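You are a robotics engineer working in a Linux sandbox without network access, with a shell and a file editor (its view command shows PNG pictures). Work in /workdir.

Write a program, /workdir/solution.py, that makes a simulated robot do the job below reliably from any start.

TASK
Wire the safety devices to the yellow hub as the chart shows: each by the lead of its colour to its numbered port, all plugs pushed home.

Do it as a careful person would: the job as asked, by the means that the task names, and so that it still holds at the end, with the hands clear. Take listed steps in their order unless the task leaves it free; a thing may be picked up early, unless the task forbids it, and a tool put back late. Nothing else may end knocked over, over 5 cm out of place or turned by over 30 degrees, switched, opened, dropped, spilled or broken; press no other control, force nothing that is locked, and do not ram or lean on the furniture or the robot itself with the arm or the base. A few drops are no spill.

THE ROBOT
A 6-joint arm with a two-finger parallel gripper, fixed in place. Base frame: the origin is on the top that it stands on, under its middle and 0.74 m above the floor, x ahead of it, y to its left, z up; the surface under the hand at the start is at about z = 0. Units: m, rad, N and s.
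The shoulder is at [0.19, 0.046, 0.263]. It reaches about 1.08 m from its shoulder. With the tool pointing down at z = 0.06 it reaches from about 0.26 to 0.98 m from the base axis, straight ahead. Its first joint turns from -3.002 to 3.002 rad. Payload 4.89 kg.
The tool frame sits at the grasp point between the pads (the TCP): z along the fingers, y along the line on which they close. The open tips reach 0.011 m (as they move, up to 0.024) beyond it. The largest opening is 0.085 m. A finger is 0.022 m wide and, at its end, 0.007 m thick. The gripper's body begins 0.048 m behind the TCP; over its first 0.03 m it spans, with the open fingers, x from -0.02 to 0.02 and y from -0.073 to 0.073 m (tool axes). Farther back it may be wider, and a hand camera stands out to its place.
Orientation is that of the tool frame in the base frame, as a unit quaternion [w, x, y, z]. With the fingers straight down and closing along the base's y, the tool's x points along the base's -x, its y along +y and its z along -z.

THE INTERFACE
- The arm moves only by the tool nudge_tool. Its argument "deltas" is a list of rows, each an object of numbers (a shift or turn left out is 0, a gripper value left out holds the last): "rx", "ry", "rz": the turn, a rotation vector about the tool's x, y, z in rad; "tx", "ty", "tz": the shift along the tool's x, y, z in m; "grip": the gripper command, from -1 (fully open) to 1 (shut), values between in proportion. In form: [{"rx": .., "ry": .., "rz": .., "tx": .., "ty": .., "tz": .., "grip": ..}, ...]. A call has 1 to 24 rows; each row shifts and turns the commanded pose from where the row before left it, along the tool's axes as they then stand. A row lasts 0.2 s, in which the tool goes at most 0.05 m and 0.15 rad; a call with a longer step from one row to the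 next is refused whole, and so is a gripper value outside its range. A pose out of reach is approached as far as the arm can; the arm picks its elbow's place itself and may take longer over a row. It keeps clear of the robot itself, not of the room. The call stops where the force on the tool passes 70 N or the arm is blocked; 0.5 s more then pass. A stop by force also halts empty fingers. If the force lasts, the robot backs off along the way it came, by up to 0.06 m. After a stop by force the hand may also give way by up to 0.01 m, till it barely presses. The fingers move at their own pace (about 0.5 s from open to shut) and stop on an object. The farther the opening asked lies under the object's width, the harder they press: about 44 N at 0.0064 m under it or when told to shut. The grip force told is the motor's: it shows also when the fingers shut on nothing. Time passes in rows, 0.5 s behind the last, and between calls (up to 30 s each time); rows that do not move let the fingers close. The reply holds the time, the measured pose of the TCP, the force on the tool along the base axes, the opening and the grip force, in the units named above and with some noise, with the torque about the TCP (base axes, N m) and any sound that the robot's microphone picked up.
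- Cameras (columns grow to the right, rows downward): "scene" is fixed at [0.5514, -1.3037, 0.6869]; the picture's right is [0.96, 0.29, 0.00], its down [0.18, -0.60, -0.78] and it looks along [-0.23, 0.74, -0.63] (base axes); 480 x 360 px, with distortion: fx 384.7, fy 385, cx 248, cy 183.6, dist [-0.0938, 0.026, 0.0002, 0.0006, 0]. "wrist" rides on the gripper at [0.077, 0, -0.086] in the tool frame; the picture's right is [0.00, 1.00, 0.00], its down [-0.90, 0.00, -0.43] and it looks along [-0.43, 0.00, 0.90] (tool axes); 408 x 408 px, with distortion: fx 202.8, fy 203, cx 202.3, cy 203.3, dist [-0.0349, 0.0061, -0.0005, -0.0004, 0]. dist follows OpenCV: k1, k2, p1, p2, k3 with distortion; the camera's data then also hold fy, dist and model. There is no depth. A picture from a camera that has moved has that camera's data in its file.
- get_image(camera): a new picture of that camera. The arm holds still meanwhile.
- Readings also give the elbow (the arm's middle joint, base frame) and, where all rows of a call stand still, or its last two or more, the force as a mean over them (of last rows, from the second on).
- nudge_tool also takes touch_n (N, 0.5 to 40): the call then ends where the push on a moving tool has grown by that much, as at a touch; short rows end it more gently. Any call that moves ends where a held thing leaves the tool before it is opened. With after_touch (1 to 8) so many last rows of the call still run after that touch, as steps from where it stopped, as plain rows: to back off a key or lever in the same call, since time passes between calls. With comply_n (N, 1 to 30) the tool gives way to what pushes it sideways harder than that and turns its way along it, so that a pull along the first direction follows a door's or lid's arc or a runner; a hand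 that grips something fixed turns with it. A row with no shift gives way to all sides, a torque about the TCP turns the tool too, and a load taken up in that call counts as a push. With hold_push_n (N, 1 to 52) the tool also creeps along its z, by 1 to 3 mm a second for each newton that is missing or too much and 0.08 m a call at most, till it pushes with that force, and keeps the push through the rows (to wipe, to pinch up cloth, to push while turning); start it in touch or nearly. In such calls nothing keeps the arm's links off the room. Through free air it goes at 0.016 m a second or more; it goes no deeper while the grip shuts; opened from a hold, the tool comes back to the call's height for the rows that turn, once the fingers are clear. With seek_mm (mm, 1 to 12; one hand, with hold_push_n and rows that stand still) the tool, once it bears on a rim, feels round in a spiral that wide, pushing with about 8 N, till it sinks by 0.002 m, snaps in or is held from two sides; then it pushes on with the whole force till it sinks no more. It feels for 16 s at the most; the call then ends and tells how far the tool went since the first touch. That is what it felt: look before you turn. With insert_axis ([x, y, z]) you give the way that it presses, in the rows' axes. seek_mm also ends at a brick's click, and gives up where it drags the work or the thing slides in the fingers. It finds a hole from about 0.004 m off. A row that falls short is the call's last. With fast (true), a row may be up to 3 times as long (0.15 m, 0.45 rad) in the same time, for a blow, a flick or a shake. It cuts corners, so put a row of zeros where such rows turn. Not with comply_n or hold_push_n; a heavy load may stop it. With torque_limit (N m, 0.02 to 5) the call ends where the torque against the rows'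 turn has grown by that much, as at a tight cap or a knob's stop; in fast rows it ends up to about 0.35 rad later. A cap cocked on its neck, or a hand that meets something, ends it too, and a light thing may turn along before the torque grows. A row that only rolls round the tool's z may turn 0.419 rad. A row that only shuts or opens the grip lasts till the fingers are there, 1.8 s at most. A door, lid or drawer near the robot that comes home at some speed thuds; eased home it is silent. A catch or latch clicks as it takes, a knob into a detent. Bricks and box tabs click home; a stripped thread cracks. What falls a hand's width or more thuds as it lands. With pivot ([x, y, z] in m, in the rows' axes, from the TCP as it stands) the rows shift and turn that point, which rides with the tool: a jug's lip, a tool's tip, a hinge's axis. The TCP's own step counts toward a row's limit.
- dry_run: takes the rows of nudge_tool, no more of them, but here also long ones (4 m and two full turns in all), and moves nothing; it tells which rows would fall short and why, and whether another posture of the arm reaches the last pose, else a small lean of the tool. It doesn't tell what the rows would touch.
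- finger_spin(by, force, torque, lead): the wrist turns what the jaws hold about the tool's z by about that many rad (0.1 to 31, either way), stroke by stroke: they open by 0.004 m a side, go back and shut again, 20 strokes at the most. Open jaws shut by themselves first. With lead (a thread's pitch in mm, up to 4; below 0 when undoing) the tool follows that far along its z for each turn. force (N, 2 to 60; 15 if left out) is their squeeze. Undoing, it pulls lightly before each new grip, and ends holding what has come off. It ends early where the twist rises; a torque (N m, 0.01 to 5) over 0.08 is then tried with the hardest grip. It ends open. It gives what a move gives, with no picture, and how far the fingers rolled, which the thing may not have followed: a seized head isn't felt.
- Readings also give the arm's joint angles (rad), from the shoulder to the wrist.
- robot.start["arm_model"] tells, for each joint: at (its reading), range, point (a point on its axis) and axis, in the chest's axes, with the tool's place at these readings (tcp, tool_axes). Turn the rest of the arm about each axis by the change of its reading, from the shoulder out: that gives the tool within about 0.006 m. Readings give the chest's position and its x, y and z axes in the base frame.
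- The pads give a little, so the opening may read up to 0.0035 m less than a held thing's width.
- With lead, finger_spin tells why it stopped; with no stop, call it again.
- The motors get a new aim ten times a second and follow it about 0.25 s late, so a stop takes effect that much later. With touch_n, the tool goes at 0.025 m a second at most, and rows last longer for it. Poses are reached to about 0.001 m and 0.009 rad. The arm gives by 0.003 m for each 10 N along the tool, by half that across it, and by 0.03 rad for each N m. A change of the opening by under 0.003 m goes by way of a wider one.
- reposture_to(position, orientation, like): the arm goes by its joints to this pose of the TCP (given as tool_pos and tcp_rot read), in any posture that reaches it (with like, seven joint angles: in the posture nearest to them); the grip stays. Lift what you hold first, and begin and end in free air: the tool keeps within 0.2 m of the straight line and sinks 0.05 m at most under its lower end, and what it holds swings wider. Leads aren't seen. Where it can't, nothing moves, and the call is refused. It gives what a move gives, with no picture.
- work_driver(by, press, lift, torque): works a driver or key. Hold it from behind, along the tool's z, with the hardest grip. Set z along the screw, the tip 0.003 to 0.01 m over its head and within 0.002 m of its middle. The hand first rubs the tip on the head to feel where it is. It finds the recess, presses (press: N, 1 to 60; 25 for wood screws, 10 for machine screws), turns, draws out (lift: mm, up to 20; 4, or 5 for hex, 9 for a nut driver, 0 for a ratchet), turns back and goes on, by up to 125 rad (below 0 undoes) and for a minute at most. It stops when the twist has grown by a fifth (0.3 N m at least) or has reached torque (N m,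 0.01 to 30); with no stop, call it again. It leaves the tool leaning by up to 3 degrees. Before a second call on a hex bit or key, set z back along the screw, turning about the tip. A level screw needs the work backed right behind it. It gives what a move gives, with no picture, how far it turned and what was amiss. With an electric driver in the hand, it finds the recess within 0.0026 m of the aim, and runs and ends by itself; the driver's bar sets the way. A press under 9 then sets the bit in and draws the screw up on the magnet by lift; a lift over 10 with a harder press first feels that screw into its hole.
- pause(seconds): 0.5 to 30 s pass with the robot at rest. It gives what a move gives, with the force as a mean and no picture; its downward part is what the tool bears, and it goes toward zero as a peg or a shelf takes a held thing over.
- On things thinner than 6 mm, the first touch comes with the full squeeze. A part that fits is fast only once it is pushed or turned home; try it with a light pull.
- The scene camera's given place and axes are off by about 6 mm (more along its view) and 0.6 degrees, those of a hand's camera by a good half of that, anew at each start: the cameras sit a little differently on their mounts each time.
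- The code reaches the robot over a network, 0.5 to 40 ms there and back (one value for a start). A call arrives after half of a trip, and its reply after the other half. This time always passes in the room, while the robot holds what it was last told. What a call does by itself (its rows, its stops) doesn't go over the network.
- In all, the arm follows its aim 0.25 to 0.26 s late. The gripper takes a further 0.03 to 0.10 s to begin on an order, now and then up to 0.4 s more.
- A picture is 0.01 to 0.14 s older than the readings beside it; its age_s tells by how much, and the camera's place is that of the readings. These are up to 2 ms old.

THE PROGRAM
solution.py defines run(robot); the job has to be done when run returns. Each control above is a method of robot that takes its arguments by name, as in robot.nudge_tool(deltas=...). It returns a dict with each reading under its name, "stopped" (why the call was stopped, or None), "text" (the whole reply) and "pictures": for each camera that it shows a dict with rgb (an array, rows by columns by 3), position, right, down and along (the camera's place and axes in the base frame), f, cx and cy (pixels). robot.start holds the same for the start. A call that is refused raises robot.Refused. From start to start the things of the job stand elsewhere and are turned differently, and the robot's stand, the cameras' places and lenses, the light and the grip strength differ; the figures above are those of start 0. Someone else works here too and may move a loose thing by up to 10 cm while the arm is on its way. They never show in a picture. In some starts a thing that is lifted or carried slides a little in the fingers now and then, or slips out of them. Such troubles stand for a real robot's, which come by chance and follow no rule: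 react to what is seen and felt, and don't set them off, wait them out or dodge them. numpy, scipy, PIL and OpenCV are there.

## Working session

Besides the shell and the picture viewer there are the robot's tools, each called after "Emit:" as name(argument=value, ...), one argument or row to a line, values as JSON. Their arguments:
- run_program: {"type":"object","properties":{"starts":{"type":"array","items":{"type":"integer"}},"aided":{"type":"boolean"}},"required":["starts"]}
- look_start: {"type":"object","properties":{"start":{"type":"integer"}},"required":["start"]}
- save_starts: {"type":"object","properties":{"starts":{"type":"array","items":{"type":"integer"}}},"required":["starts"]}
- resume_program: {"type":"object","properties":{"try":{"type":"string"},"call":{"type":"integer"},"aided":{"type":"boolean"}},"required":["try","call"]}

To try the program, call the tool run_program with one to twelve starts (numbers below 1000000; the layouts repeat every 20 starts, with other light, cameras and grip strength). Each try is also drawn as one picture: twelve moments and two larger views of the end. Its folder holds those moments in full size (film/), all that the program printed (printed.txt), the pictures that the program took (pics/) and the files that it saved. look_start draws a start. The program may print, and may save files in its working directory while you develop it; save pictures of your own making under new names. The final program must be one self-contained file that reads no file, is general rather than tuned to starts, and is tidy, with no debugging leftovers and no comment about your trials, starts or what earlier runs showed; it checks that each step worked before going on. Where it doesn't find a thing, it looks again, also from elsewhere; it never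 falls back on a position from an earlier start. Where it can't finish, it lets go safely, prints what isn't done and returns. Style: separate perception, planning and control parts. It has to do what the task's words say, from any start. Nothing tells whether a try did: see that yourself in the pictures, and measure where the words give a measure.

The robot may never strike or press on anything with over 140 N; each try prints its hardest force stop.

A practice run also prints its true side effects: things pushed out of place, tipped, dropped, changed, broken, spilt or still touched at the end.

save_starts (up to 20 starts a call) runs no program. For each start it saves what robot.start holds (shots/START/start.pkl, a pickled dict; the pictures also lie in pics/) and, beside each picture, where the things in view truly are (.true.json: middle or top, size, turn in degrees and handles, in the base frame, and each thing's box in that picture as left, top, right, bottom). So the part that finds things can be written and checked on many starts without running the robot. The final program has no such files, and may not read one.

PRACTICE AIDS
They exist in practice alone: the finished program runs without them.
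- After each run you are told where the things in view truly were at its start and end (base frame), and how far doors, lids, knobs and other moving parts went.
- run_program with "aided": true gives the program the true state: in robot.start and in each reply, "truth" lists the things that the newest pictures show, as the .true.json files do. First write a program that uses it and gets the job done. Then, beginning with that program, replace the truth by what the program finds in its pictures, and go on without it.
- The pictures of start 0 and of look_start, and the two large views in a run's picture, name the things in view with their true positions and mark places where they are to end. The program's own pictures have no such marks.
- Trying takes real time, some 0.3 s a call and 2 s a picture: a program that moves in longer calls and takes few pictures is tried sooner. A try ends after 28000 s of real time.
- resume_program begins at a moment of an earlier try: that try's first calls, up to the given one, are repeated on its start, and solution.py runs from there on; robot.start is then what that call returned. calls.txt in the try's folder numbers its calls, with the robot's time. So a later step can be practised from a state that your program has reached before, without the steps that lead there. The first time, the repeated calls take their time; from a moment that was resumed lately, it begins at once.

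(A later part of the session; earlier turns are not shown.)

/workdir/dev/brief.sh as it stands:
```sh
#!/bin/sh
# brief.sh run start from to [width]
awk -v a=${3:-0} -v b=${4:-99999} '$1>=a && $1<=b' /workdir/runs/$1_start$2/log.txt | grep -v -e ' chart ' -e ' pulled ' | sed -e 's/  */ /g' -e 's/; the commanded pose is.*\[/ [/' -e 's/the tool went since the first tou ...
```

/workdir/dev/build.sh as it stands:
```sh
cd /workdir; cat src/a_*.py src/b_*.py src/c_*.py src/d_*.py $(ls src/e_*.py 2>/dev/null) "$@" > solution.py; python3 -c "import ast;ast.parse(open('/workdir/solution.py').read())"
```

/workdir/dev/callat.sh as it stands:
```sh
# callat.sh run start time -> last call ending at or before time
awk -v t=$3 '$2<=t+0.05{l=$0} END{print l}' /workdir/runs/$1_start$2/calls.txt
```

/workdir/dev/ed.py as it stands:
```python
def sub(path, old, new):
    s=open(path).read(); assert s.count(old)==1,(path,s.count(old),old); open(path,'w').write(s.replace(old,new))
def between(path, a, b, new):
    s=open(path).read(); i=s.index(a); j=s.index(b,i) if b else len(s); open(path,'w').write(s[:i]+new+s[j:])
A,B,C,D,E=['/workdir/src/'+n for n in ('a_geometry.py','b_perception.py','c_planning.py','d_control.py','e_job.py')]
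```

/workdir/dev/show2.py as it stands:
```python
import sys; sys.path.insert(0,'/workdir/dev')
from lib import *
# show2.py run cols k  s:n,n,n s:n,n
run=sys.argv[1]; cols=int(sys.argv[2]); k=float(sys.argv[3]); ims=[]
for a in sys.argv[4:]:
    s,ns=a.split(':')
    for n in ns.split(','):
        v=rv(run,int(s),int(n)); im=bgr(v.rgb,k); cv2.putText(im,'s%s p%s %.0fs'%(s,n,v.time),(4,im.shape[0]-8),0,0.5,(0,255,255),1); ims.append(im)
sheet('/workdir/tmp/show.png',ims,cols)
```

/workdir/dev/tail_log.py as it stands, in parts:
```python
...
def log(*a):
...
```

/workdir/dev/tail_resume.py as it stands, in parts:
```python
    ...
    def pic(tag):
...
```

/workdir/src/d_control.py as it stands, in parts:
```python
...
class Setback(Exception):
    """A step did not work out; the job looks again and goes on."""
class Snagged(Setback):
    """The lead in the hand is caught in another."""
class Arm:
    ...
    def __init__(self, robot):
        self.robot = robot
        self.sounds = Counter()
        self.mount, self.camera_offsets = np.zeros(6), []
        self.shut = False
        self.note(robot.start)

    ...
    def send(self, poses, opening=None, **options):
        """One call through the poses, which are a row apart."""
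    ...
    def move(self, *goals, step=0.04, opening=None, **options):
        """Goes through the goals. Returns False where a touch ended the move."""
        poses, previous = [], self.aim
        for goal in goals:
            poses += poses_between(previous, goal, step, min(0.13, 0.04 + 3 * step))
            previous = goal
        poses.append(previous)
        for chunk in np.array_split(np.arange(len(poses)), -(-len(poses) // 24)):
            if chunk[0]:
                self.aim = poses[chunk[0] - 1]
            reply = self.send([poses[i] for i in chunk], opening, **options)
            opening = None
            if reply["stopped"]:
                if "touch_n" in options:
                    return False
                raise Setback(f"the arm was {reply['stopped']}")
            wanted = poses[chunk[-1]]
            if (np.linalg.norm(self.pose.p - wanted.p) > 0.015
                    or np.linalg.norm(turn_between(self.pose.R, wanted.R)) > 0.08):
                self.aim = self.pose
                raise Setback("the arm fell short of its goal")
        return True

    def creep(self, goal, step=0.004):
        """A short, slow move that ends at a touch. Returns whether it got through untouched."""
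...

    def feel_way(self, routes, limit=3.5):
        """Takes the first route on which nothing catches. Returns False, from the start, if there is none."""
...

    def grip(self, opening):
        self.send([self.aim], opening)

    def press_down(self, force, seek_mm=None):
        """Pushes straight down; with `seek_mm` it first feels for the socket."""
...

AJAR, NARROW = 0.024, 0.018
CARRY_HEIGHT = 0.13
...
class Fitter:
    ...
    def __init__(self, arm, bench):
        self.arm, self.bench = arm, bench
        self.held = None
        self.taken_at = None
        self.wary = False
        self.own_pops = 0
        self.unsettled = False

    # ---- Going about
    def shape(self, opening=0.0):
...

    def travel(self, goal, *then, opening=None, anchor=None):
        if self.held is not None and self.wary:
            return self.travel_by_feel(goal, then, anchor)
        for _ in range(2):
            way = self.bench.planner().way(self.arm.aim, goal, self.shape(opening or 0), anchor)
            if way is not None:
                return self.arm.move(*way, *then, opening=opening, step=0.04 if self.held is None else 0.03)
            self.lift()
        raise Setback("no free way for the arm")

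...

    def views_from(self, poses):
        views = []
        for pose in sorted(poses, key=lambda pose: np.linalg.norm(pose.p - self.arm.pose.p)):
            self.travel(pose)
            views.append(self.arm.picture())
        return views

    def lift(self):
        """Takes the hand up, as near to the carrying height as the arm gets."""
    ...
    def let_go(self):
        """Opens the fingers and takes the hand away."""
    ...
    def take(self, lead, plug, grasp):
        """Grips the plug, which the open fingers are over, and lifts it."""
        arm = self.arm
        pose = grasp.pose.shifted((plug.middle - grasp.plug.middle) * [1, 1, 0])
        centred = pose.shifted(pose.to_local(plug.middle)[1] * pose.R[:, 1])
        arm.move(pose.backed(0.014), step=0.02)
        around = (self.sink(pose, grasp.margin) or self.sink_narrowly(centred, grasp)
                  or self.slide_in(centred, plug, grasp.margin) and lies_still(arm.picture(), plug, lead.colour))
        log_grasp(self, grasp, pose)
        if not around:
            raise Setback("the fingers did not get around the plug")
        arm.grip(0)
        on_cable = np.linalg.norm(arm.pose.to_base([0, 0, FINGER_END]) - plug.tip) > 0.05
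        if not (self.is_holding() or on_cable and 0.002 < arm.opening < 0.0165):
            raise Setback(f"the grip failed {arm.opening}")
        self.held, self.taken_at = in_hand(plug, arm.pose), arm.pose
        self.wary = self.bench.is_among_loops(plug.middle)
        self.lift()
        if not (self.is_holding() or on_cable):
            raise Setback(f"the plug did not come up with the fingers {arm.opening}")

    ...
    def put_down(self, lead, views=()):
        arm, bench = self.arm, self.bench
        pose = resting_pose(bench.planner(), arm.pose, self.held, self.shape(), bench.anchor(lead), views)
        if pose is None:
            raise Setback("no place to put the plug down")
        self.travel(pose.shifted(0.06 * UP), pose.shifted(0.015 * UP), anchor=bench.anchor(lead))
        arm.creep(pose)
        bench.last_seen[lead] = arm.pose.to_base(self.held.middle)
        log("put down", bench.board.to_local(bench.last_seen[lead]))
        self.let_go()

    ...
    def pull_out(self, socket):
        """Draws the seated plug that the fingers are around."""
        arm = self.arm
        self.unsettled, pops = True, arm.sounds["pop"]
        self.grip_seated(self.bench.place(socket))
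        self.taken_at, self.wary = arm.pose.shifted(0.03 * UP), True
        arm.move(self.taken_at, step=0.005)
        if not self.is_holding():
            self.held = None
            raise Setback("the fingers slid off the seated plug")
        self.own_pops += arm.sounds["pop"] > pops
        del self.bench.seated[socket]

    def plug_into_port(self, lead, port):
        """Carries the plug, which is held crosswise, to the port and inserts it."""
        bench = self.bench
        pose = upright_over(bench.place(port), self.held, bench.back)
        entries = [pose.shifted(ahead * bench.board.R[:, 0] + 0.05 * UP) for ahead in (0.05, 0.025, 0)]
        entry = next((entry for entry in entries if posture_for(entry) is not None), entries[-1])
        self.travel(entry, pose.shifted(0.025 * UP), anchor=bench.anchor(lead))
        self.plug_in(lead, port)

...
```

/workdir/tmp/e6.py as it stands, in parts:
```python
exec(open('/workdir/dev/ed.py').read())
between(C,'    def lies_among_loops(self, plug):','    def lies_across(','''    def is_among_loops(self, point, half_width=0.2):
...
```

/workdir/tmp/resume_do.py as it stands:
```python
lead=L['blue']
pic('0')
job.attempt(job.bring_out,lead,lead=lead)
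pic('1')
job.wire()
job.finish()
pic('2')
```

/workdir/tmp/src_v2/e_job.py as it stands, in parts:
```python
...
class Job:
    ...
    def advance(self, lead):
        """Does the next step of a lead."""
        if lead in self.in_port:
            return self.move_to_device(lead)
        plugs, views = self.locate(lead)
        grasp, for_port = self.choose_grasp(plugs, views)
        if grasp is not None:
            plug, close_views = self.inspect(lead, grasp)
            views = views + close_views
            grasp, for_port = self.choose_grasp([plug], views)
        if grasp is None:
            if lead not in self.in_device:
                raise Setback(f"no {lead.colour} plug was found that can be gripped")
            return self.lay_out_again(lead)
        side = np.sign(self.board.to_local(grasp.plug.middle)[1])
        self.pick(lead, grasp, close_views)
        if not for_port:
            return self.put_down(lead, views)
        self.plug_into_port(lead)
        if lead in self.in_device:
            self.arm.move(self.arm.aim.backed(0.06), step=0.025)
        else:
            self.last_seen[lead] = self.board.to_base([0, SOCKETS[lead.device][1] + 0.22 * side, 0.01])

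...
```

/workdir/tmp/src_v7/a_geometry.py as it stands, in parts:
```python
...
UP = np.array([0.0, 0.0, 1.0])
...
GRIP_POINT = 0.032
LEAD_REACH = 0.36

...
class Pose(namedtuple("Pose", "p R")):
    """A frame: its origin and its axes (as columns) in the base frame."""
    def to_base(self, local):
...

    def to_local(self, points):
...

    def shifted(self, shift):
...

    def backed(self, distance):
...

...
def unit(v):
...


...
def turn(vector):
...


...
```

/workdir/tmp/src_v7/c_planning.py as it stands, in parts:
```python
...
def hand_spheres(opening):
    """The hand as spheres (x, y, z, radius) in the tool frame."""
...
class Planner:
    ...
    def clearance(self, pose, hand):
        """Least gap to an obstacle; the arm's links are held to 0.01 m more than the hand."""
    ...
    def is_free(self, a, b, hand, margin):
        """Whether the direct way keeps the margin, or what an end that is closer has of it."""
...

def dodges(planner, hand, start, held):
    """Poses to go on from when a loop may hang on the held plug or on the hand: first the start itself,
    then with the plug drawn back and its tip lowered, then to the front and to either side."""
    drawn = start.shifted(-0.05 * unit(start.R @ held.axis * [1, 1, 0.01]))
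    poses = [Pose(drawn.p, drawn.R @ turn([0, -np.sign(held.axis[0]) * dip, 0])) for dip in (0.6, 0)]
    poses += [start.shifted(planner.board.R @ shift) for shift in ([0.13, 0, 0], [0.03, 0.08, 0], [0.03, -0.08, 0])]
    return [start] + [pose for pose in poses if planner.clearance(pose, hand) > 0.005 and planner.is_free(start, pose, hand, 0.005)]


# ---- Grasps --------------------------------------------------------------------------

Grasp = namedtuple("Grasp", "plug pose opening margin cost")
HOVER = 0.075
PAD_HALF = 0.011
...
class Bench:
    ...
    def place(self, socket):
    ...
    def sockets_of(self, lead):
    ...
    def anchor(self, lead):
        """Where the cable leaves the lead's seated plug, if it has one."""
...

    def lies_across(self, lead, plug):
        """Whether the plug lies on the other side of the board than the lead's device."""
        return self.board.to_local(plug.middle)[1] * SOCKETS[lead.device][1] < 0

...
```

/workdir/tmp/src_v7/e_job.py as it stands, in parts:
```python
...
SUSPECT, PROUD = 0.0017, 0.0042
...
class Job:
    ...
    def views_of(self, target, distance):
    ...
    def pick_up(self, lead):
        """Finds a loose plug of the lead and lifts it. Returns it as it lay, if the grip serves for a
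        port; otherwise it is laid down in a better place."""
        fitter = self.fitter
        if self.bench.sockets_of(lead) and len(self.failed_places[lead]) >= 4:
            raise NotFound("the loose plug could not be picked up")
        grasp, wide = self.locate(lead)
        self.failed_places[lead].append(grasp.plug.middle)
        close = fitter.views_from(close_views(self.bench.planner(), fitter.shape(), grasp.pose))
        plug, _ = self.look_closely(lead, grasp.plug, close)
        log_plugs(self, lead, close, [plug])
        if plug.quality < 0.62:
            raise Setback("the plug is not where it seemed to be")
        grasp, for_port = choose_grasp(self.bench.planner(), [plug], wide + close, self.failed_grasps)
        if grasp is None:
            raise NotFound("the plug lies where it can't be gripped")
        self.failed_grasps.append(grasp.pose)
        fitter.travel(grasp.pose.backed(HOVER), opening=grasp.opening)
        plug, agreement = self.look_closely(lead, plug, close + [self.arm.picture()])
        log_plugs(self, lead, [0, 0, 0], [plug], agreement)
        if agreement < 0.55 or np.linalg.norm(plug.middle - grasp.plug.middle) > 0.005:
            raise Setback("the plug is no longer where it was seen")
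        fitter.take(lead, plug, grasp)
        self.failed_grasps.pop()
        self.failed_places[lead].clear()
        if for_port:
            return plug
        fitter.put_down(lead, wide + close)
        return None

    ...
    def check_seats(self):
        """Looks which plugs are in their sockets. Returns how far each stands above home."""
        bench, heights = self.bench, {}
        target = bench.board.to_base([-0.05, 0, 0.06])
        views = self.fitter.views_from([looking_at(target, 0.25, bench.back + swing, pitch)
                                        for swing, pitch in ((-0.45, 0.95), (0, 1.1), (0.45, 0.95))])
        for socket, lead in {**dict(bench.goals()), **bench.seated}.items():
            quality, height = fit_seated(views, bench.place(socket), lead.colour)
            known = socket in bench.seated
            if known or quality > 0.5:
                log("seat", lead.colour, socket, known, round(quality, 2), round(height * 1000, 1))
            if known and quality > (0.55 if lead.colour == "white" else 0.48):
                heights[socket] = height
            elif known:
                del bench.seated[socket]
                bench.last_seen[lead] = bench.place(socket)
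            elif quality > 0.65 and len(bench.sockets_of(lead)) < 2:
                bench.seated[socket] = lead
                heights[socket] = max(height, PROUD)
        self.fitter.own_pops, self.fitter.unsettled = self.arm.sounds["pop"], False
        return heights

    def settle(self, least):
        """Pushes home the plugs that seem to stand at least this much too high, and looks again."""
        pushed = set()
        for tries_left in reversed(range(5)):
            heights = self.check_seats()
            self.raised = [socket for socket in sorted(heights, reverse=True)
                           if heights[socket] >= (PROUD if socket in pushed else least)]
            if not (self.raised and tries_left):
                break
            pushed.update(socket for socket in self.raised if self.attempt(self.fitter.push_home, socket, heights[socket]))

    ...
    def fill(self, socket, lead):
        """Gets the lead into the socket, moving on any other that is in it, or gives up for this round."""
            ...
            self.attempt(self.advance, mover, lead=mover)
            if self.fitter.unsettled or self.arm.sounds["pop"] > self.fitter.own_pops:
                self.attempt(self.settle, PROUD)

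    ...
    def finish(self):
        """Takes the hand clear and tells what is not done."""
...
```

View /workdir/tmp/show.png

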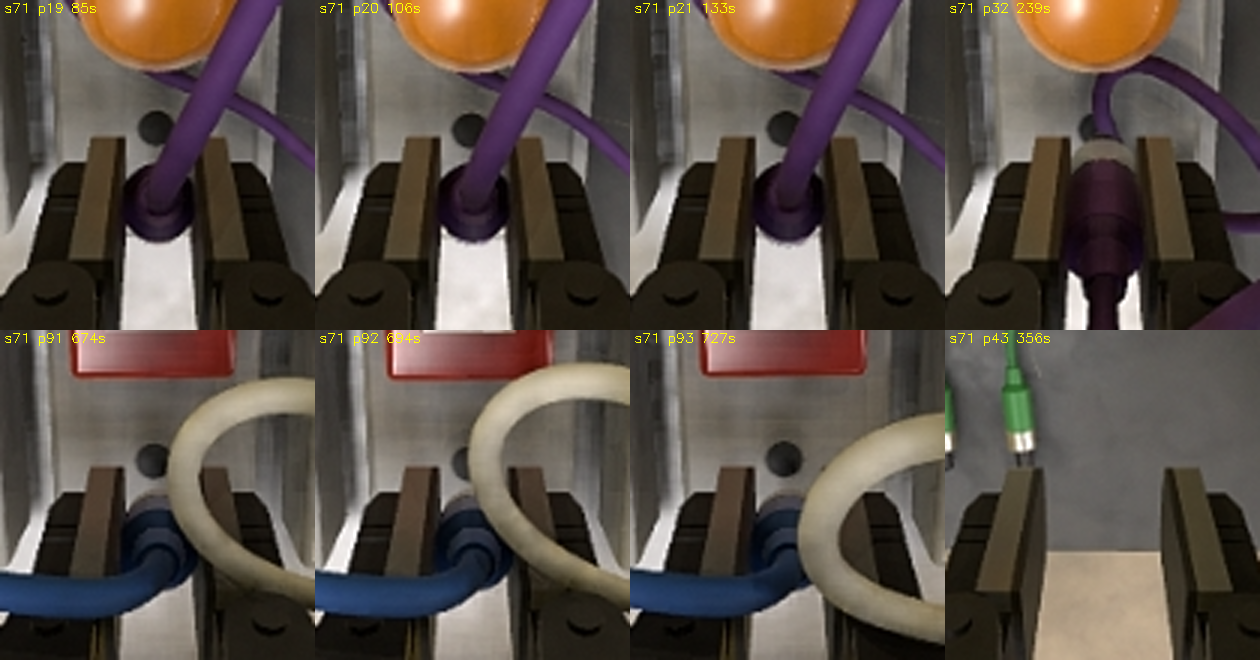

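```bash
cd /workdir; sh dev/brief.sh 032 78 100 330 170 | grep -v 'changed by as much'
```

```text
 102.6 p21 see purple | 1 255 6 y2 s0 q0.88 
 102.6 p21 == orange []
 106.0 p23 see orange | -33 468 7 y17 s0 q0.90 | -21 428 7 y18 s-0 q0.90 
 111.6 p25 see orange | -33 468 7 y17 s0 q0.91 
 113.5 p26 hov orange | -33 468 6 y17 s0 q0.89 last 0.86
 116.7 p26 grasp 1.4 s115 r-0 m4.0 w29 off [ 0.5 -1.2 -0.1] [ 0.1 0.1 -0.1]
 124.1 p26 put down [-0.0597 0.2597 0.011 ]
 126.8 p26 == orange []
 129.9 p28 see orange | -76 351 7 y37 s0 q0.90 | -53 262 6 y-3 s0 q0.89 
 135.8 p30 see orange | -54 262 10 y-2 s3 q0.89 
 137.4 p31 hov orange | -54 262 9 y-3 s2 q0.89 last 0.88
 140.5 p31 touched [0.0006 0.0001 0.0041] [ 0.5 -0.2 0.5]
 141.4 p31 grasp 1.0 s85 r0 m8.0 w29 off [0.2 0.1 5.1] [-0.5 0.2 0. ]
 142.7 p31 * row 1: the force on the tool passed its limit at 70 N (the readings a [-0.8, 0.2, -0.2]
 172.7 p33 * [1.5, -0.3, 9.8]
 172.7 p33 pushed NO [ 2. -0.7 -21. ] 0.0148 [' [0.0013, -0.0009, -0.0001]']
 176.4 p33 ease False -0.2 [-0.7 -0.3 1.5] 0.4 [0.5 0.3 1.2]
 176.4 p33 firm -20.8 False
 179.7 p33 SETBACK the seated plug was not gripped
 187.1 p36 seat purple 11 True 0.91 0.5
 187.1 p36 == orange []
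 191.8 p38 see orange | -75 352 6 y39 s0 q0.90 | -50 260 12 y-4 s-12 q0.88 
 199.1 p39 see orange | -48 262 6 y-5 s0 q0.73 
 203.8 p40 hov orange | -52 260 11 y-4 s0 q0.83 last 0.87
 203.8 p40 SETBACK the plug is no longer where it was seen
 205.2 p40 == orange []
 207.8 p42 see orange | -75 352 7 y39 s-0 q0.90 | -51 259 7 y-2 s0 q0.83 
 217.3 p44 see orange | -52 260 12 y-3 s2 q0.84 
 219.3 p45 hov orange | -52 260 11 y-3 s1 q0.85 last 0.87
 222.5 p45 grasp 1.9 s85 r0 m6.0 w29 off [-0. 0.1 -0.9] [0.6 0. 1.9]
 250.8 p47 * [1.2, 2.8, 9.1]
 250.8 p47 pushed NO [ 1.8 -0.4 0.5] 0.0145 [' [0.0012, -0.0004, -0.0007]']
 253.3 p49 sweep
 279.9 p49 pushed NO [ -3.7 -3.8 -15.1] 0.0145 [' [-0.0037, -0.0037, -0.0156]']
 283.1 p49 ease False -0.8 [-1. -0.8 2.2] 0.1 [-0.3 0.8 0.3]
 283.1 p49 firm -15.8 False
 286.1 p49 SETBACK the seated plug was not gripped
 293.8 p52 seat purple 11 True 0.9 0.5
 293.8 p52 == orange []
 298.6 p54 see orange | -38 219 12 y64 s11 q0.78 | -30 199 26 y16 s21 q0.71 
 307.1 p56 see orange | -29 199 24 y14 s23 q0.85 
 309.7 p57 hov orange | -29 199 24 y14 s26 q0.85 last 0.85
 312.8 p57 grasp 0.7 s85 r-0 m5.0 w29 off [ 0.1 -0.2 0.8] [ 0.5 -0.5 0.1]
 315.4 p57 wary 6
```

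```bash
cd /workdir; python3 dev/show2.py 032 3 1 78:31,32,33,46,47,49
```

```text
(no output)
```

View /workdir/tmp/show.png

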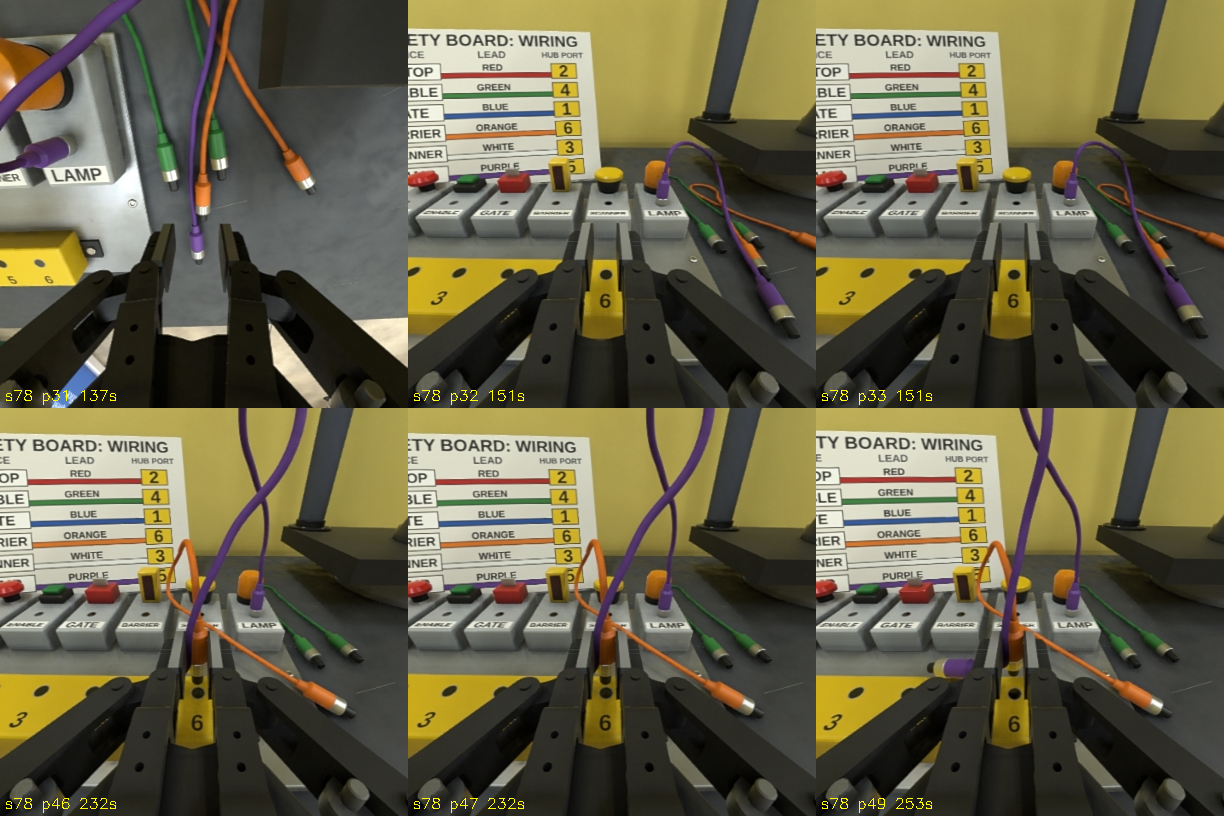

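```bash
cd /workdir; ls runs/032_start74 | grep -v -e pkl -e '\.pk' ; cat runs/032_start78/printed.txt | head; grep -h -i 'hardest' -r runs/03*/*.txt | head; tail -42 runs/032_start74/log.txt | cut -c1-170 | grep -v 'changed by as much'
```

```text
calls.txt
film
film.png
log.txt
pics
printed.txt
solution.py
1180.6 p138 ease False -0.1 [ 0.3 -0.5  2. ] 0.2 [-0.6  0.4  0.6]
1180.6 p138 firm -13.9 True
1182.8 p138 == red [6]
1188.6 p140 see red  | -34 -149 24 y39 s19 q0.79 
1194.7 p142 see red  | -34 -148 23 y41 s20 q0.84 
1196.3 p143 hov red  | -34 -148 23 y42 s21 q0.85 last 0.86
1199.5 p143 grasp 0.2 s75 r-0 m11.0 w29 off [0.2 0.2 0.1] [-0.7 -0.1 -0.3]
1201.5 p143    * stopped in row 3: the held thing left the tool; the commanded pose is now the me [1.0, -2.3, 0.0]
1201.5 p143 SETBACK the plug slipped out of the fingers
1204.0 p143    * stopped in row 4: the held thing left the tool; the commanded pose is now the me [-0.4, -0.1, -1.4]
1204.0 p143 SETBACK2 the plug slipped out of the fingers
1213.0 p143 == red [6]
1216.3 p145 see red  | -48 -149 24 y52 s20 q0.79 
1223.5 p147 see red  | -47 -148 25 y55 s26 q0.82 
1225.2 p148 hov red  | -48 -149 26 y51 s27 q0.81 last 0.76
1228.4 p148 grasp 0.4 s65 r-0 m8.0 w29 off [-0.  -0.1 -0.2] [-0.3 -0.9  0.1]
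1231.0 p148 wary 6
1234.8 p148 caught 2 [-0.8  1.  -2.6] [-0.03, 0.0, 0.0]
1238.8 p148 caught 1 [-1.7  2.6 -0.7] [0.0, -0.02, 0.01]
1242.8 p148 caught 1 [-0.4  1.3 -1.7] [0.03, -0.02, 0.04]
1248.5 p148 caught 1 [-1.1 -0.6 -1.9] [-0.02, -0.05, 0.03]
1268.4 p150 pushed OK [  1.3  -0.4 -13.4] 0.0142 
1272.1 p150 ease False -0.1 [-0.8  0.1  2.3] 0.0 [-1.2 -0.2  4. ]
1272.1 p150 firm -13.5 True
1277.9 p151    *  [-1.1, -15.2, 1.7]
1280.0 p153 seat purple 11 True 0.76 0.0
1280.0 p153 seat orange 9 True 0.88 0.0
1280.0 p153 seat white 10 True 0.8 -2.0
1280.0 p153 seat white 2 True 0.82 -1.5
1280.0 p153 seat orange 5 True 0.84 -0.5
1280.0 p153 seat purple 4 True 0.75 0.5
1280.0 p153 seat red 6 True 0.87 -0.5
1280.0 p153 seat blue 8 True 0.87 0.5
1280.0 p153 seat green 7 True 0.72 0.5
1280.0 p153 seat green 3 True 0.82 -0.5
1280.0 p153 seat blue 0 True 0.68 -2.0
1280.0 p153 seat red 1 True 0.83 -1.0
```

```bash
cd /workdir; sed -n '/^def fit_seated/,/^def /p;/^def clutter/,/^def /p;/^def has_turned/,/^def /p;/^def lies_still/,/^def /p;/^class PlugSight/,/^def /p' src/b_perception.py
```

```text
class PlugSight:
    """Scores plug poses of one colour against one view."""

    def __init__(self, view, colour):
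        self.view, self.colour = view, colour
        self.tint = view.tint(colour)
        shade = np.log(view.rgb + 0.1)
        self.layers = np.dstack([shade, self.tint])
        self.blurred = cv2.GaussianBlur(self.layers, (0, 0), 1.0)

    def pixels(self, numbers, probes, slack):
        """The probes' pixels: edges just inside, and once more just outside."""
        axis, sight = plug_axes(numbers), numbers[:, :3] - self.view.eye.p
        across = unit(np.cross(axis, sight) + 1e-9)
        towards = np.cross(axis, across)
        facing = np.sum(unit(sight) * axis, 1, keepdims=True)
        frame = np.stack([-axis, across, towards, towards * np.sign(facing)], 1)
        points = (numbers[:, :3] + GRIP_POINT * axis)[:, None] + probes[:, :4] @ frame
        step = slack * np.linalg.norm(sight, axis=1)[:, None, None] / self.view.focal[0]
        stretch = 1 / np.sqrt(np.maximum(1 - facing ** 2, 0.15))
        outward = step * (probes[:, 4:] @ np.stack([-axis * stretch, across], 1))
        edge = probes[:, 4:].any(1)
        return self.view.project(points - outward), self.view.project((points + outward)[:, edge]), edge

    def score(self, numbers, rough=False, with_pin=True):
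        inner, outer, edge = self.pixels(numbers, PROBES, 2.2 if rough else 1.1)
        layers = self.blurred if rough else self.layers
        inside, outside = sample(layers, inner), sample(layers, outer)
        tint, light = inside[..., 3], inside[..., :3].mean(2)
        change = inside[:, edge] - outside
        contrast = np.linalg.norm(change[..., :3], axis=2)
        contrast = contrast / (contrast + 0.35)
        darker = -change[..., :3].mean(2)
        darker = darker / (np.abs(darker) + 0.25)

        def mean(values, group):
            groups = PROBE_GROUPS if values.shape[1] == len(PROBES) else PROBE_GROUPS[edge]
            return values[:, groups == group].mean(1)

        skin = light[:, PROBE_GROUPS == "body"].reshape(-1, 5, 3)
        cues = [(2.0, mean(tint, "body")), (0.6, mean(tint, "tail")),
                (0.8, ramp(np.abs(np.diff(skin, axis=1)).mean((1, 2)), 0.25, 0.02))]
        if with_pin:
            cues += [(0.8, ramp(mean(light, "ring") - mean(light, "pin"), 0, 0.6) * (1 - mean(tint, "pin"))),
                     (0.6, mean(darker, "pin edge")), (0.5, mean(darker, "pin root"))]
        cues += [(weight, mean(contrast, group)) for weight, group in (
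            (0.8, "left edge"), (0.8, "right edge"), (0.45, "left tail"), (0.45, "right tail"),
            (0.4, "ring edge"), (0.7, "seam"))]
        if self.colour == "white":
            cues += [(0.8 * with_pin, ramp(mean(light, "body") - mean(light, "pin"), 0.3, 1.0)),
                     (0.5, np.abs(mean(darker, "left edge"))), (0.5, np.abs(mean(darker, "right edge"))),
                     (0.7, ramp(np.abs(mean(light, "body") - mean(light, "tail")), 0.5, 0.1))]
        else:
            cues += [(1.2, 1 - mean(tint, "flank")), (0.6, 1 - mean(tint, "ring")),
                     (0.7, mean(change[..., 3], "seam"))]
        weights, values = map(np.array, zip(*cues))
        return np.exp(weights @ np.log(np.maximum(values, 0) + 0.06) / weights.sum())

    def line_score(self, numbers, without=()):
        """How well a plug's lines lie on the picture's edges, whatever the shade."""
        lines = {name: rows for name, (_, rows) in LINES.items() if name not in without}
        probes, groups = probe_table(lines)
        inner, outer, _ = self.pixels(numbers, probes, 1.1)
        contrast = np.linalg.norm((sample(self.layers, inner) - sample(self.layers, outer))[..., :3], axis=2)
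        contrast = contrast / (contrast + 0.22)
        return sum(LINES[name][0] * contrast[:, groups == name].mean(1) for name in lines)

    def sees(self, point):
        return self.view.is_open(self.view.project(point))

    def seeds(self, width, allowed):
        """Pixels that may be a plug's body or pin, each with its distance from the tip."""
        def blob(image, size):
            return cv2.GaussianBlur(image, (0, 0), 0.3 * size) - cv2.GaussianBlur(image, (0, 0), size)

        light = self.layers[..., :3].mean(2)
        near_tint = ramp(cv2.GaussianBlur(self.tint, (0, 0), 1.5 * width), 0, 0.1)
        maps = [(GRIP_POINT, blob(self.tint, width) * (self.tint > 0.5), 0.15),
                (0.006, blob(-light, 0.6 * width) * near_tint, 0.15)]
        if self.colour == "white":
            maps.append((GRIP_POINT, blob(light, width) * self.tint, 0.05))
        for station, image, least in maps:
            peaks = (image == cv2.dilate(image, np.ones((7, 7)))) & (image > least)
            pixels = np.argwhere(peaks)[:, ::-1].astype(float)
            pixels = pixels[self.view.is_open(pixels)] if len(pixels) else pixels
            pixels = [pixel for pixel in pixels if allowed(pixel)]
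            for pixel in sorted(pixels, key=lambda p: -image[int(p[1]), int(p[0])])[:25]:
                yield pixel, station


def ground_under(board, points):
def fit_seated(views, place, colour):
    """How well the views show a plug upright in a socket, and how far it stands above home."""
    heights = np.arange(-0.002, 0.0125, 0.0005)
    offsets = grid(heights, (-0.0007, 0, 0.0007), (-0.0007, 0, 0.0007))[:, ::-1]
    numbers = upright_numbers(place + (GRIP_POINT - PIN_LENGTH) * UP + offsets)
    sights = [PlugSight(view, colour) for view in views]
    looks = np.array([sight.score(numbers, with_pin=False).reshape(len(heights), -1).max(1) for sight in sights])
    lines = np.array([sight.line_score(numbers, ["pin"]).reshape(len(heights), -1).max(1) for sight in sights])
    clearest = looks[np.argsort(-looks.max(1))[:2]].mean(0)
    return clearest.max(), min(heights[np.argmax(clearest)], heights[np.argmax(lines.mean(0))])


def has_turned(view, tool, held, colour):
def has_turned(view, tool, held, colour):
    """Whether a plug held crosswise and upright has turned between the fingers."""
    shifts = np.arange(-0.007, 0.0071, 0.001)
    trials = grid(shifts, (-0.0005, 0.0005), shifts, rad(np.arange(-45, 46, 3)))
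    axis, towards = tool.R @ held.axis, np.arctan2(tool.R[1, 2], tool.R[0, 2])
    slope = np.arctan2(-axis[2], axis @ heading(towards))
    numbers = np.c_[tool.to_base(held.middle + trials[:, :3]), np.full(len(trials), towards), slope + trials[:, 3]]
    scores = PlugSight(view, colour).line_score(numbers) - 0.1 * np.sum(trials[:, :3] ** 2, 1) / 0.004 ** 2
    return scores.max() - scores[np.abs(trials[:, 3]) < rad(10)].max() > 0.3


def lies_still(view, plug, colour):
def lies_still(view, plug, colour):
    """Whether the plug between the open fingers has stayed in its place along its axis."""
    along, across, swing = grid(np.arange(-0.03, 0.0101, 0.001), np.arange(-0.003, 0.0031, 0.001), (-0.08, 0, 0.08)).T
    numbers = np.tile(plug.numbers, (len(along), 1))
    numbers[:, :3] += np.outer(along, plug.axis) + np.outer(across, heading(plug.numbers[3] + np.pi / 2))
    numbers[:, 3] += swing
    scores = PlugSight(view, colour).score(numbers)
    log("still", along[np.argmax(scores)], scores.max())
    return scores.max() > 0.55 and abs(along[np.argmax(scores)]) < 0.0045


def clutter(views, board, points):
def clutter(views, board, points):
    """How far each point is taken up by a lead: all views must show one there."""
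    shares = [np.full(points.shape[:-1], np.nan)]
    for view in views:
        pixels = view.project(points)
        share = sample(view.leads, pixels)
        on_bench = np.abs(board.to_local(points)[..., 1]) > 0.21
        share = np.where(on_bench, share.max(-1), share[..., 0])
        shares.append(np.where(view.is_open(pixels), share, np.nan))
    return np.nan_to_num(np.fmin.reduce(shares))
```

```bash
cd /workdir; python3 dev/show2.py 032 3 1 74:148,149,150,151,152,153; cat dev/stats.py | head -40; tail -5 runs/032_start78/calls.txt; ls runs/032* -d | head -20
```

```text
import sys,glob,re,collections
runs=[d for r in sys.argv[1].split(',') for d in sorted(glob.glob(f'/workdir/runs/{r}_*'))]
ev=collections.defaultdict(list); pos=collections.defaultdict(list); n=0
for d in runs:
    try: L=open(d+'/log.txt').read().splitlines()
    except: continue
    if not any('== red' in l for l in L): continue
    n+=1; step=None; tag=d.split('/')[-1].replace('_start','/'); seen=set(); own=0
    for l in L:
        m=re.search(r'== (\w+) \[(.*)\]',l)
        if m: step=(m[1],'B' if m[2] else 'A'); t0=float(l.split()[0]); continue
        if step is None: continue
        if t0>1100: break
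        for k in ('caught','sweep','return to','lay out','NOTFOUND','put down'):
            if ' '+k in l and (step,k) not in seen: seen.add((step,k)); ev[step,k].append(tag)
        m=re.search(r'hov (\w+)\s+\| (-?\d+) (-?\d+) (-?\d+)',l)
        if m and step[1]=='B' and (step,'pos') not in seen: seen.add((step,'pos')); pos[m[1]].append((int(m[2]),int(m[3]),tag))
print(n,'runs')
for k in sorted(ev): print(*k[0],k[1],len(ev[k]),' '.join(ev[k]) if k[1] in('caught','return to','lay out') else '')
for c,P in pos.items():
    inner=[p for p in P if -180<p[0]<0 and abs(p[1])<195]
    print(c,len(P),'inner',len(inner),' '.join('%d,%d'%p[:2] for p in sorted(inner,key=lambda p:p[1])))
581 1030.4 s nudge_tool
582 1030.4 s get_image
583 1032.0 s nudge_tool
584 1032.0 s get_image
585 1034.7 s nudge_tool
runs/032_start62
runs/032_start63
runs/032_start64
runs/032_start65
runs/032_start69
runs/032_start70
runs/032_start71
runs/032_start72
runs/032_start73
runs/032_start74
runs/032_start75
runs/032_start78
```

View /workdir/tmp/show.png

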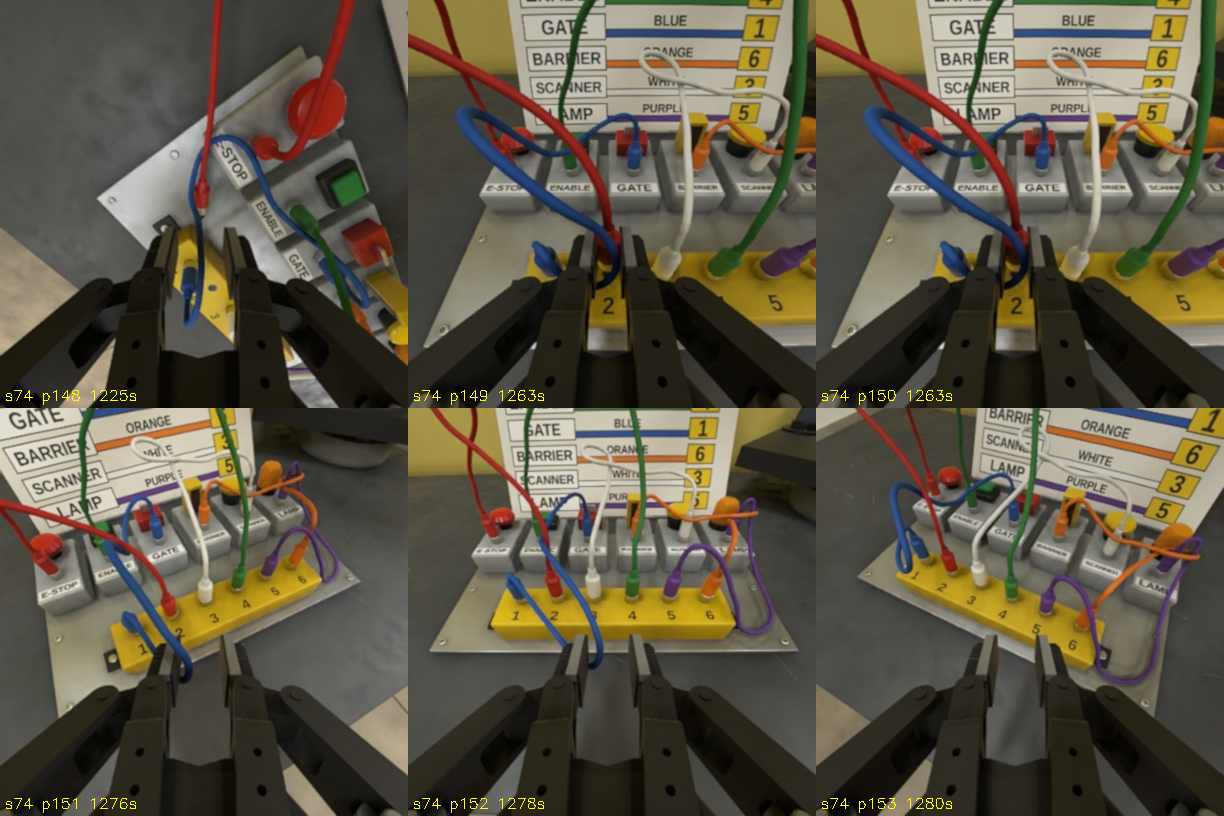

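```bash
cd /workdir; cat > tmp/e1.py <<'EOF'
exec(open('/workdir/dev/ed.py').read())
# tugs and pops
sub(D,'''        self.sounds = Counter()
''','''        self.sounds, self.tugs = Counter(), 0
''')
sub(D,'''            wanted = poses[chunk[-1]]
''','''            self.tugs += np.linalg.norm(self.force) > 7
            wanted = poses[chunk[-1]]
''')
sub(D,'''    def grip(self, opening):
        self.send([self.aim], opening)
''','''    def grip(self, opening):
        if self.send([self.aim], opening)["stopped"] and opening == 0:
            raise Setback("a finger met something as it closed")
''')
sub(D,'''AJAR, NARROW = 0.024, 0.018''','''WIDE, AJAR, NARROW = 0.075, 0.024, 0.018''')
sub(D,'''        self.own_pops = 0
        self.unsettled = False
''','''        self.known_upsets = 0
        self.unsettled = False

    def upsets(self):
        """How often a plug was heard to come out, or a cable felt to pull."""
        return self.arm.sounds["pop"] + self.arm.tugs

    def may_have_disturbed(self):
        """Whether plugs may be elsewhere than is known."""
        return self.unsettled or self.upsets() > self.known_upsets
''')
between(D,'''    def travel(self, goal''','''    def views_from(''','''    def travel(self, goal, opening=None, anchor=None):
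        self.wary = self.wary and (self.held is not None or self.bench.loops_reach(self.arm.pose.p))
        if self.wary:
            return self.work_free(goal, opening) if self.held is None else self.carry_by_feel(goal, anchor)
        for _ in range(2):
            way = self.bench.planner().way(self.arm.aim, goal, self.shape(opening or 0), anchor)
            if way is not None:
                return self.arm.move(*way, opening=opening, step=0.04 if self.held is None else 0.03)
            self.lift()
        raise Setback("no free way for the arm")

    def routes_to(self, goal, hand, anchor=None):
        """The direct way to the goal, and ways that first dodge a loop."""
        planner = self.bench.planner()
        for start in dodges(planner, hand, self.arm.aim, self.held):
            way = planner.way(start, goal, hand, anchor)
            if way is not None:
                yield [start, *way]

    def carry_by_feel(self, goal, anchor):
        """Carries a plug out from among the loops of other leads without tearing at them."""
        routes = list(self.routes_to(goal, self.shape(), anchor))
        log("wary", len(routes))
        if not any(self.arm.feel_way(routes, limit) for limit in (4, 5.5)):
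            raise Snagged("the lead is caught in another")

    def work_free(self, goal, opening):
        """Moves the empty hand, on which a loop may hang. The fingers open wide to shed it."""
        arm, planner = self.arm, self.bench.planner()
        opening = opening or AJAR
        for width, limit, count in ((opening, 4, 1), (WIDE, 5.5, 4), (opening, 30, 1)):
            if width == opening or planner.clearance(arm.aim, hand_spheres(width)) > 0.003:
                log("free", width, limit)
                self.open_to(width)
                self.unsettled |= limit > 7
                if arm.feel_way(itertools.islice(self.routes_to(goal, self.shape()), count), limit):
                    return self.open_to(opening)
        self.wary = False
        return self.travel(goal, opening)

    def open_to(self, opening):
        if abs(self.arm.opening - opening) > 0.0015:
            self.arm.grip(opening)

''')
sub(D,'''        arm.move(pose.backed(0.014), step=0.02)
        around =''','''        if not arm.move(pose.backed(0.014), step=0.02, touch_n=15):
            raise Setback("the fingers met something over the plug")
        around =''')
sub(D,'''        self.travel(pose.shifted(0.06 * UP), pose.shifted(0.015 * UP), anchor=bench.anchor(lead))
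        arm.creep(pose)
''','''        self.travel(pose.shifted(0.06 * UP), anchor=bench.anchor(lead))
        arm.creep(pose)
''')
sub(D,'''        self.travel(entry, pose.shifted(0.025 * UP), anchor=bench.anchor(lead))
''','''        self.travel(entry, anchor=bench.anchor(lead))
        self.arm.move(pose.shifted(0.025 * UP), step=0.03)
''')
sub(D,'''        self.unsettled, pops = True, arm.sounds["pop"]
''','''        self.unsettled, pops = True, arm.sounds["pop"]
''')
sub(D,'''        self.own_pops += arm.sounds["pop"] > pops''','''        self.known_upsets += arm.sounds["pop"] > pops''')
between(C,'''def dodges(''','''# ---- Grasps''','''def dodges(planner, hand, start, held):
    """Poses to go on from when a loop may hang on the held plug or on the hand: first the start itself,
    then with the plug drawn back and its tip lowered, then to the front and to either side."""
    poses = []
    if held is not None:
        drawn = start.shifted(-0.05 * unit(start.R @ held.axis * [1, 1, 0.01]))
        poses += [Pose(drawn.p, drawn.R @ turn([0, -np.sign(held.axis[0]) * dip, 0])) for dip in (0.6, 0)]
    poses += [start.shifted(planner.board.R @ shift) for shift in ([0.13, 0, 0], [0.03, 0.08, 0], [0.03, -0.08, 0])]
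    return [start] + [pose for pose in poses
                      if planner.clearance(pose, hand) > 0.005 and planner.is_free(start, pose, hand, 0.005)]


''')
sub(C,'''    def lies_across(''','''    def loops_reach(self, point):
        """Whether the cable of a lead that is plugged in at both ends can come as far as this point."""
        ends = [[self.place(socket) + 0.045 * UP for socket in self.sockets_of(lead)] for lead in self.leads]
        return any(len(pair) == 2 and np.linalg.norm(pair - point, axis=1).sum() < CABLE_LENGTH + 0.04 for pair in ends)

    def lies_across(''')
sub(A,'''LEAD_REACH = 0.36''','''CABLE_LENGTH, LEAD_REACH = 0.4, 0.36''')
sub(E,'''        bench, heights = self.bench, {}
        target''','''        bench, heights = self.bench, {}
        self.fitter.known_upsets, self.fitter.unsettled = self.fitter.upsets(), False
        target''')
sub(E,'''        self.fitter.own_pops, self.fitter.unsettled = self.arm.sounds["pop"], False
''','')
sub(E,'''            if not (self.raised and tries_left):''','''            if not (tries_left and (self.raised or self.fitter.may_have_disturbed())):''')
sub(E,'''            if self.fitter.unsettled or self.arm.sounds["pop"] > self.fitter.own_pops:''','''            if self.fitter.may_have_disturbed():''')
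sub(E,'''        self.failed_grasps.append(grasp.pose)
        fitter.travel(''','''        if not for_port:
            side = np.sign(self.bench.board.to_local(plug.middle)[1])
            wide += self.views_of(self.bench.board.to_base([-0.01, 0.3 * side, 0]), 0.3)
        self.failed_grasps.append(grasp.pose)
        fitter.travel(''')
EOF
python3 tmp/e1.py; grep -n 'own_pops\|travel(.*,.*shifted' src/*.py; cat dev/tail_resume.py; cat tmp/resume.json; sh dev/callat.sh 032 74 1272
```

```text
import json as _js
def run(robot):
    cfg=_js.load(open('/workdir/tmp/resume.json'))
    job=Job(robot); arm,bench,fitter=job.arm,job.bench,job.fitter
    b,c,arm.mount=_pk.load(open('/workdir/runs/%s/cal.pk'%cfg['try'],'rb')); bench.board,bench.chart=Pose(*b),Pose(*c)
    L={n:Lead(n,6+i,p) for i,(n,p) in enumerate((('red',1),('green',3),('blue',0),('orange',5),('white',2),('purple',4)))}
    bench.leads=tuple(L.values()); bench.seated={int(k):L[v] for k,v in cfg['seated'].items()}
    for k,v in cfg.get('last',{}).items(): bench.last_seen[L[k]]=bench.board.to_base(v)
    def pic(tag):
        a=robot.get_image(camera='scene')['pictures']['scene']['rgb']; b=robot.get_image(camera='wrist')['pictures']['wrist']['rgb']
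        cv2.imwrite('x_%s_s.png'%tag,np.asarray(a)[:,:,::-1]); cv2.imwrite('x_%s_w.png'%tag,np.asarray(b)[:,:,::-1])
        log(tag,bench.board.to_local(arm.pose.p).round(3),(bench.board.R.T@arm.force).round(1),arm.reply['torque'],dict(arm.sounds))
    exec(open('/workdir/tmp/resume_do.py').read(),{**globals(),**locals()})
{"try":"027_start49","seated":{"10":"white","2":"white","9":"orange","11":"purple","5":"orange","4":"purple","6":"red","8":"blue"},"last":{"blue":[-0.006,-0.243,0],"red":[-0.048,-0.274,0],"green":[-0.07,0.24,0]},"lead":"blue"}
638 1270.4 s nudge_tool
```

```bash
cd /workdir; cat > tmp/e2.py <<'EOF'
exec(open('/workdir/dev/ed.py').read())
between(D,'''    def travel(self, goal''','''    def routes_to(''','''    def travel(self, goal, opening=None, anchor=None):
        """Goes to the goal around the furniture; by feel where a loop may hang on the hand or the plug."""
        if self.held is not None and self.wary:
            return self.carry_by_feel(goal, anchor)
        if not self.arm.shut and self.bench.loops_reach(self.arm.pose.p) and self.work_free(goal, opening or AJAR):
            return self.open_to(opening or AJAR)
        for _ in range(2):
            way = self.bench.planner().way(self.arm.aim, goal, self.shape(opening or 0), anchor)
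            if way is not None:
                return self.arm.move(*way, opening=opening, step=0.04 if self.held is None else 0.03)
            self.lift()
        raise Setback("no free way for the arm")

''')
between(D,'''    def work_free(''','''    def open_to(''','''    def work_free(self, goal, opening):
        """Moves the empty hand by feel; if it is held back, it opens wide to shed the loop and tries
        other ways. Returns whether it got to the goal."""
        arm = self.arm
        self.open_to(opening)
        if arm.feel_way(itertools.islice(self.routes_to(goal, self.shape()), 1), 4):
            return True
        log("free wide")
        if self.bench.planner().clearance(arm.aim, hand_spheres(WIDE)) > 0.003:
            self.open_to(WIDE)
        if arm.feel_way(self.routes_to(goal, self.shape()), 5.5):
            return True
        log("free failed")
        self.open_to(opening)
        self.unsettled = True
        return False

''')
EOF
python3 tmp/e2.py
cat > tmp/resume.json <<'EOF'
{"try":"032_start74","seated":{"10":"white","2":"white","9":"orange","11":"purple","5":"orange","4":"purple","6":"red","8":"blue","7":"green","3":"green","0":"blue","1":"red"},"last":{},"lead":"red"}
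EOF
cat > tmp/resume_do.py <<'EOF'
arm.grip(AJAR)
fitter.let_go()
pic('a')
job.settle(SUSPECT)
job.finish()
pic('b')
EOF
sed -n 636,646p runs/032_start74/calls.txt; sh dev/build.sh dev/tail_log.py dev/tail_resume.py
```

```text
636 1263.0 s get_image
637 1268.4 s nudge_tool
638 1270.4 s nudge_tool
639 1272.1 s nudge_tool
640 1273.4 s nudge_tool
641 1274.8 s nudge_tool
642 1276.3 s nudge_tool
643 1276.3 s get_image
644 1277.9 s nudge_tool
645 1277.9 s get_image
646 1280.0 s nudge_tool
```

Emit:
resume_program(
  try="032_start74",
  call=639,
)

```text
start 74: the program ran to its end; ended at 1303 s after 22 calls; force stops 0; side effects: none; picture: runs/033_start74/film.png
truly, at the start (base frame, m): red lead middle [0.826, -0.508, 0.003]; red plug middle [0.934, -0.457, 0.007], turned 125.0 degrees; red plug middle [0.91, -0.423, 0.007], turned 125.0 degrees; green lead middle [0.23, -0.11, 0.003]; green plug middle [0.343, -0.07, 0.007], turned 120.0 degrees; green plug middle [0.323, -0.033, 0.007], turned 120.0 degrees; blue lead middle [0.801, -0.353, 0.003]; blue plug middle [0.828, -0.247, 0.007], turned 159.0 degrees; blue plug middle [0.789, -0.232, 0.007], turned 159.0 degrees; orange lead middle [0.17, 0.051, 0.003]; orange plug middle [0.243, 0.147, 0.007], turned 152.0 degrees; orange plug middle [0.206, 0.166, 0.007], turned 152.0 degrees; white lead middle [0.662, -0.44, 0.003]; white plug middle [0.767, -0.381, 0.007], turned 130.0 degrees; white plug middle [0.74, -0.349, 0.007], turned 130.0 degrees; purple lead middle [0.397, 0.019, 0.003]
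truly, at the end (base frame, m): red lead middle [0.622, -0.28, 0.154]; red plug middle [0.61, -0.196, 0.055], turned 90.0 degrees; red plug middle [0.607, -0.351, 0.055], turned 136.0 degrees; green lead middle [0.542, -0.22, 0.163]; green plug middle [0.56, -0.304, 0.055], turned 126.0 degrees; green plug middle [0.553, -0.14, 0.055], turned 134.0 degrees; blue lead middle [0.606, -0.228, 0.112]; blue plug middle [0.638, -0.224, 0.056], turned 134.0 degrees; blue plug middle [0.512, -0.257, 0.055], turned 136.0 degrees; orange lead middle [0.423, -0.129, 0.087]; orange plug middle [0.496, -0.083, 0.055], turned 86.0 degrees; orange plug middle [0.464, -0.21, 0.055], turned 150.0 degrees; white lead middle [0.491, -0.211, 0.121]; white plug middle [0.417, -0.162, 0.055], turned 90.0 degrees; white plug middle [0.581, -0.168, 0.055], turned 135.0 degrees; purple lead middle [0.449, -0.068, 0.059]
```

```bash
cd /workdir; cut -c1-170 runs/033_start74/log.txt; cat > tmp/sh.py <<'EOF'
import sys,cv2,numpy as np
ims=[cv2.imread(f) for f in sys.argv[2:]]; cols=int(sys.argv[1])
h=max(i.shape[0] for i in ims); w=max(i.shape[1] for i in ims); M=np.zeros((-(-len(ims)//cols)*h,cols*w,3),np.uint8)
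for k,i in enumerate(ims): M[k//cols*h:k//cols*h+i.shape[0],k%cols*w:k%cols*w+i.shape[1]]=i
cv2.imwrite('/workdir/tmp/show.png',M)
EOF
ls runs/033_start74/pics | grep png; python3 tmp/sh.py 3 runs/033_start74/x_a_w.png $(ls runs/033_start74/pics/*wrist.png | tail -4)
```

```text
1274.8 p0 a [ 0.067 -0.061  0.09 ] [-4.3  0.4  1.7] [-0.04, -0.01, -0.12] {}
1280.5 p1    * stopped in row 2: the force on the tool changed by as much as was asked; the com [-1.9, -3.4, -0.5]
1280.5 p1 caught 2 [-1.9 -3.4 -0.5] [-0.04, -0.03, -0.05]
1281.7 p1 free wide
1293.2 p3 seat purple 11 True 0.76 0.5
1293.2 p3 seat orange 9 True 0.89 0.5
1293.2 p3 seat white 10 True 0.79 -1.5
1293.2 p3 seat white 2 True 0.8 0.0
1293.2 p3 seat orange 5 True 0.84 -0.5
1293.2 p3 seat purple 4 True 0.7 0.0
1293.2 p3 seat red 6 True 0.78 0.5
1293.2 p3 seat blue 8 True 0.87 0.5
1293.2 p3 seat green 7 True 0.84 0.0
1293.2 p3 seat green 3 True 0.82 0.0
1293.2 p3 seat blue 0 True 0.82 0.0
1293.2 p3 seat red 1 True 0.8 1.0
1302.9 p3 b [ 0.13  -0.001  0.3  ] [ 0.7  0.3 -0.1] [0.03, 0.01, 0.0] {}
702_scene.png
703_wrist.png
706_wrist.png
714_wrist.png
717_wrist.png
720_scene.png
721_wrist.png
```

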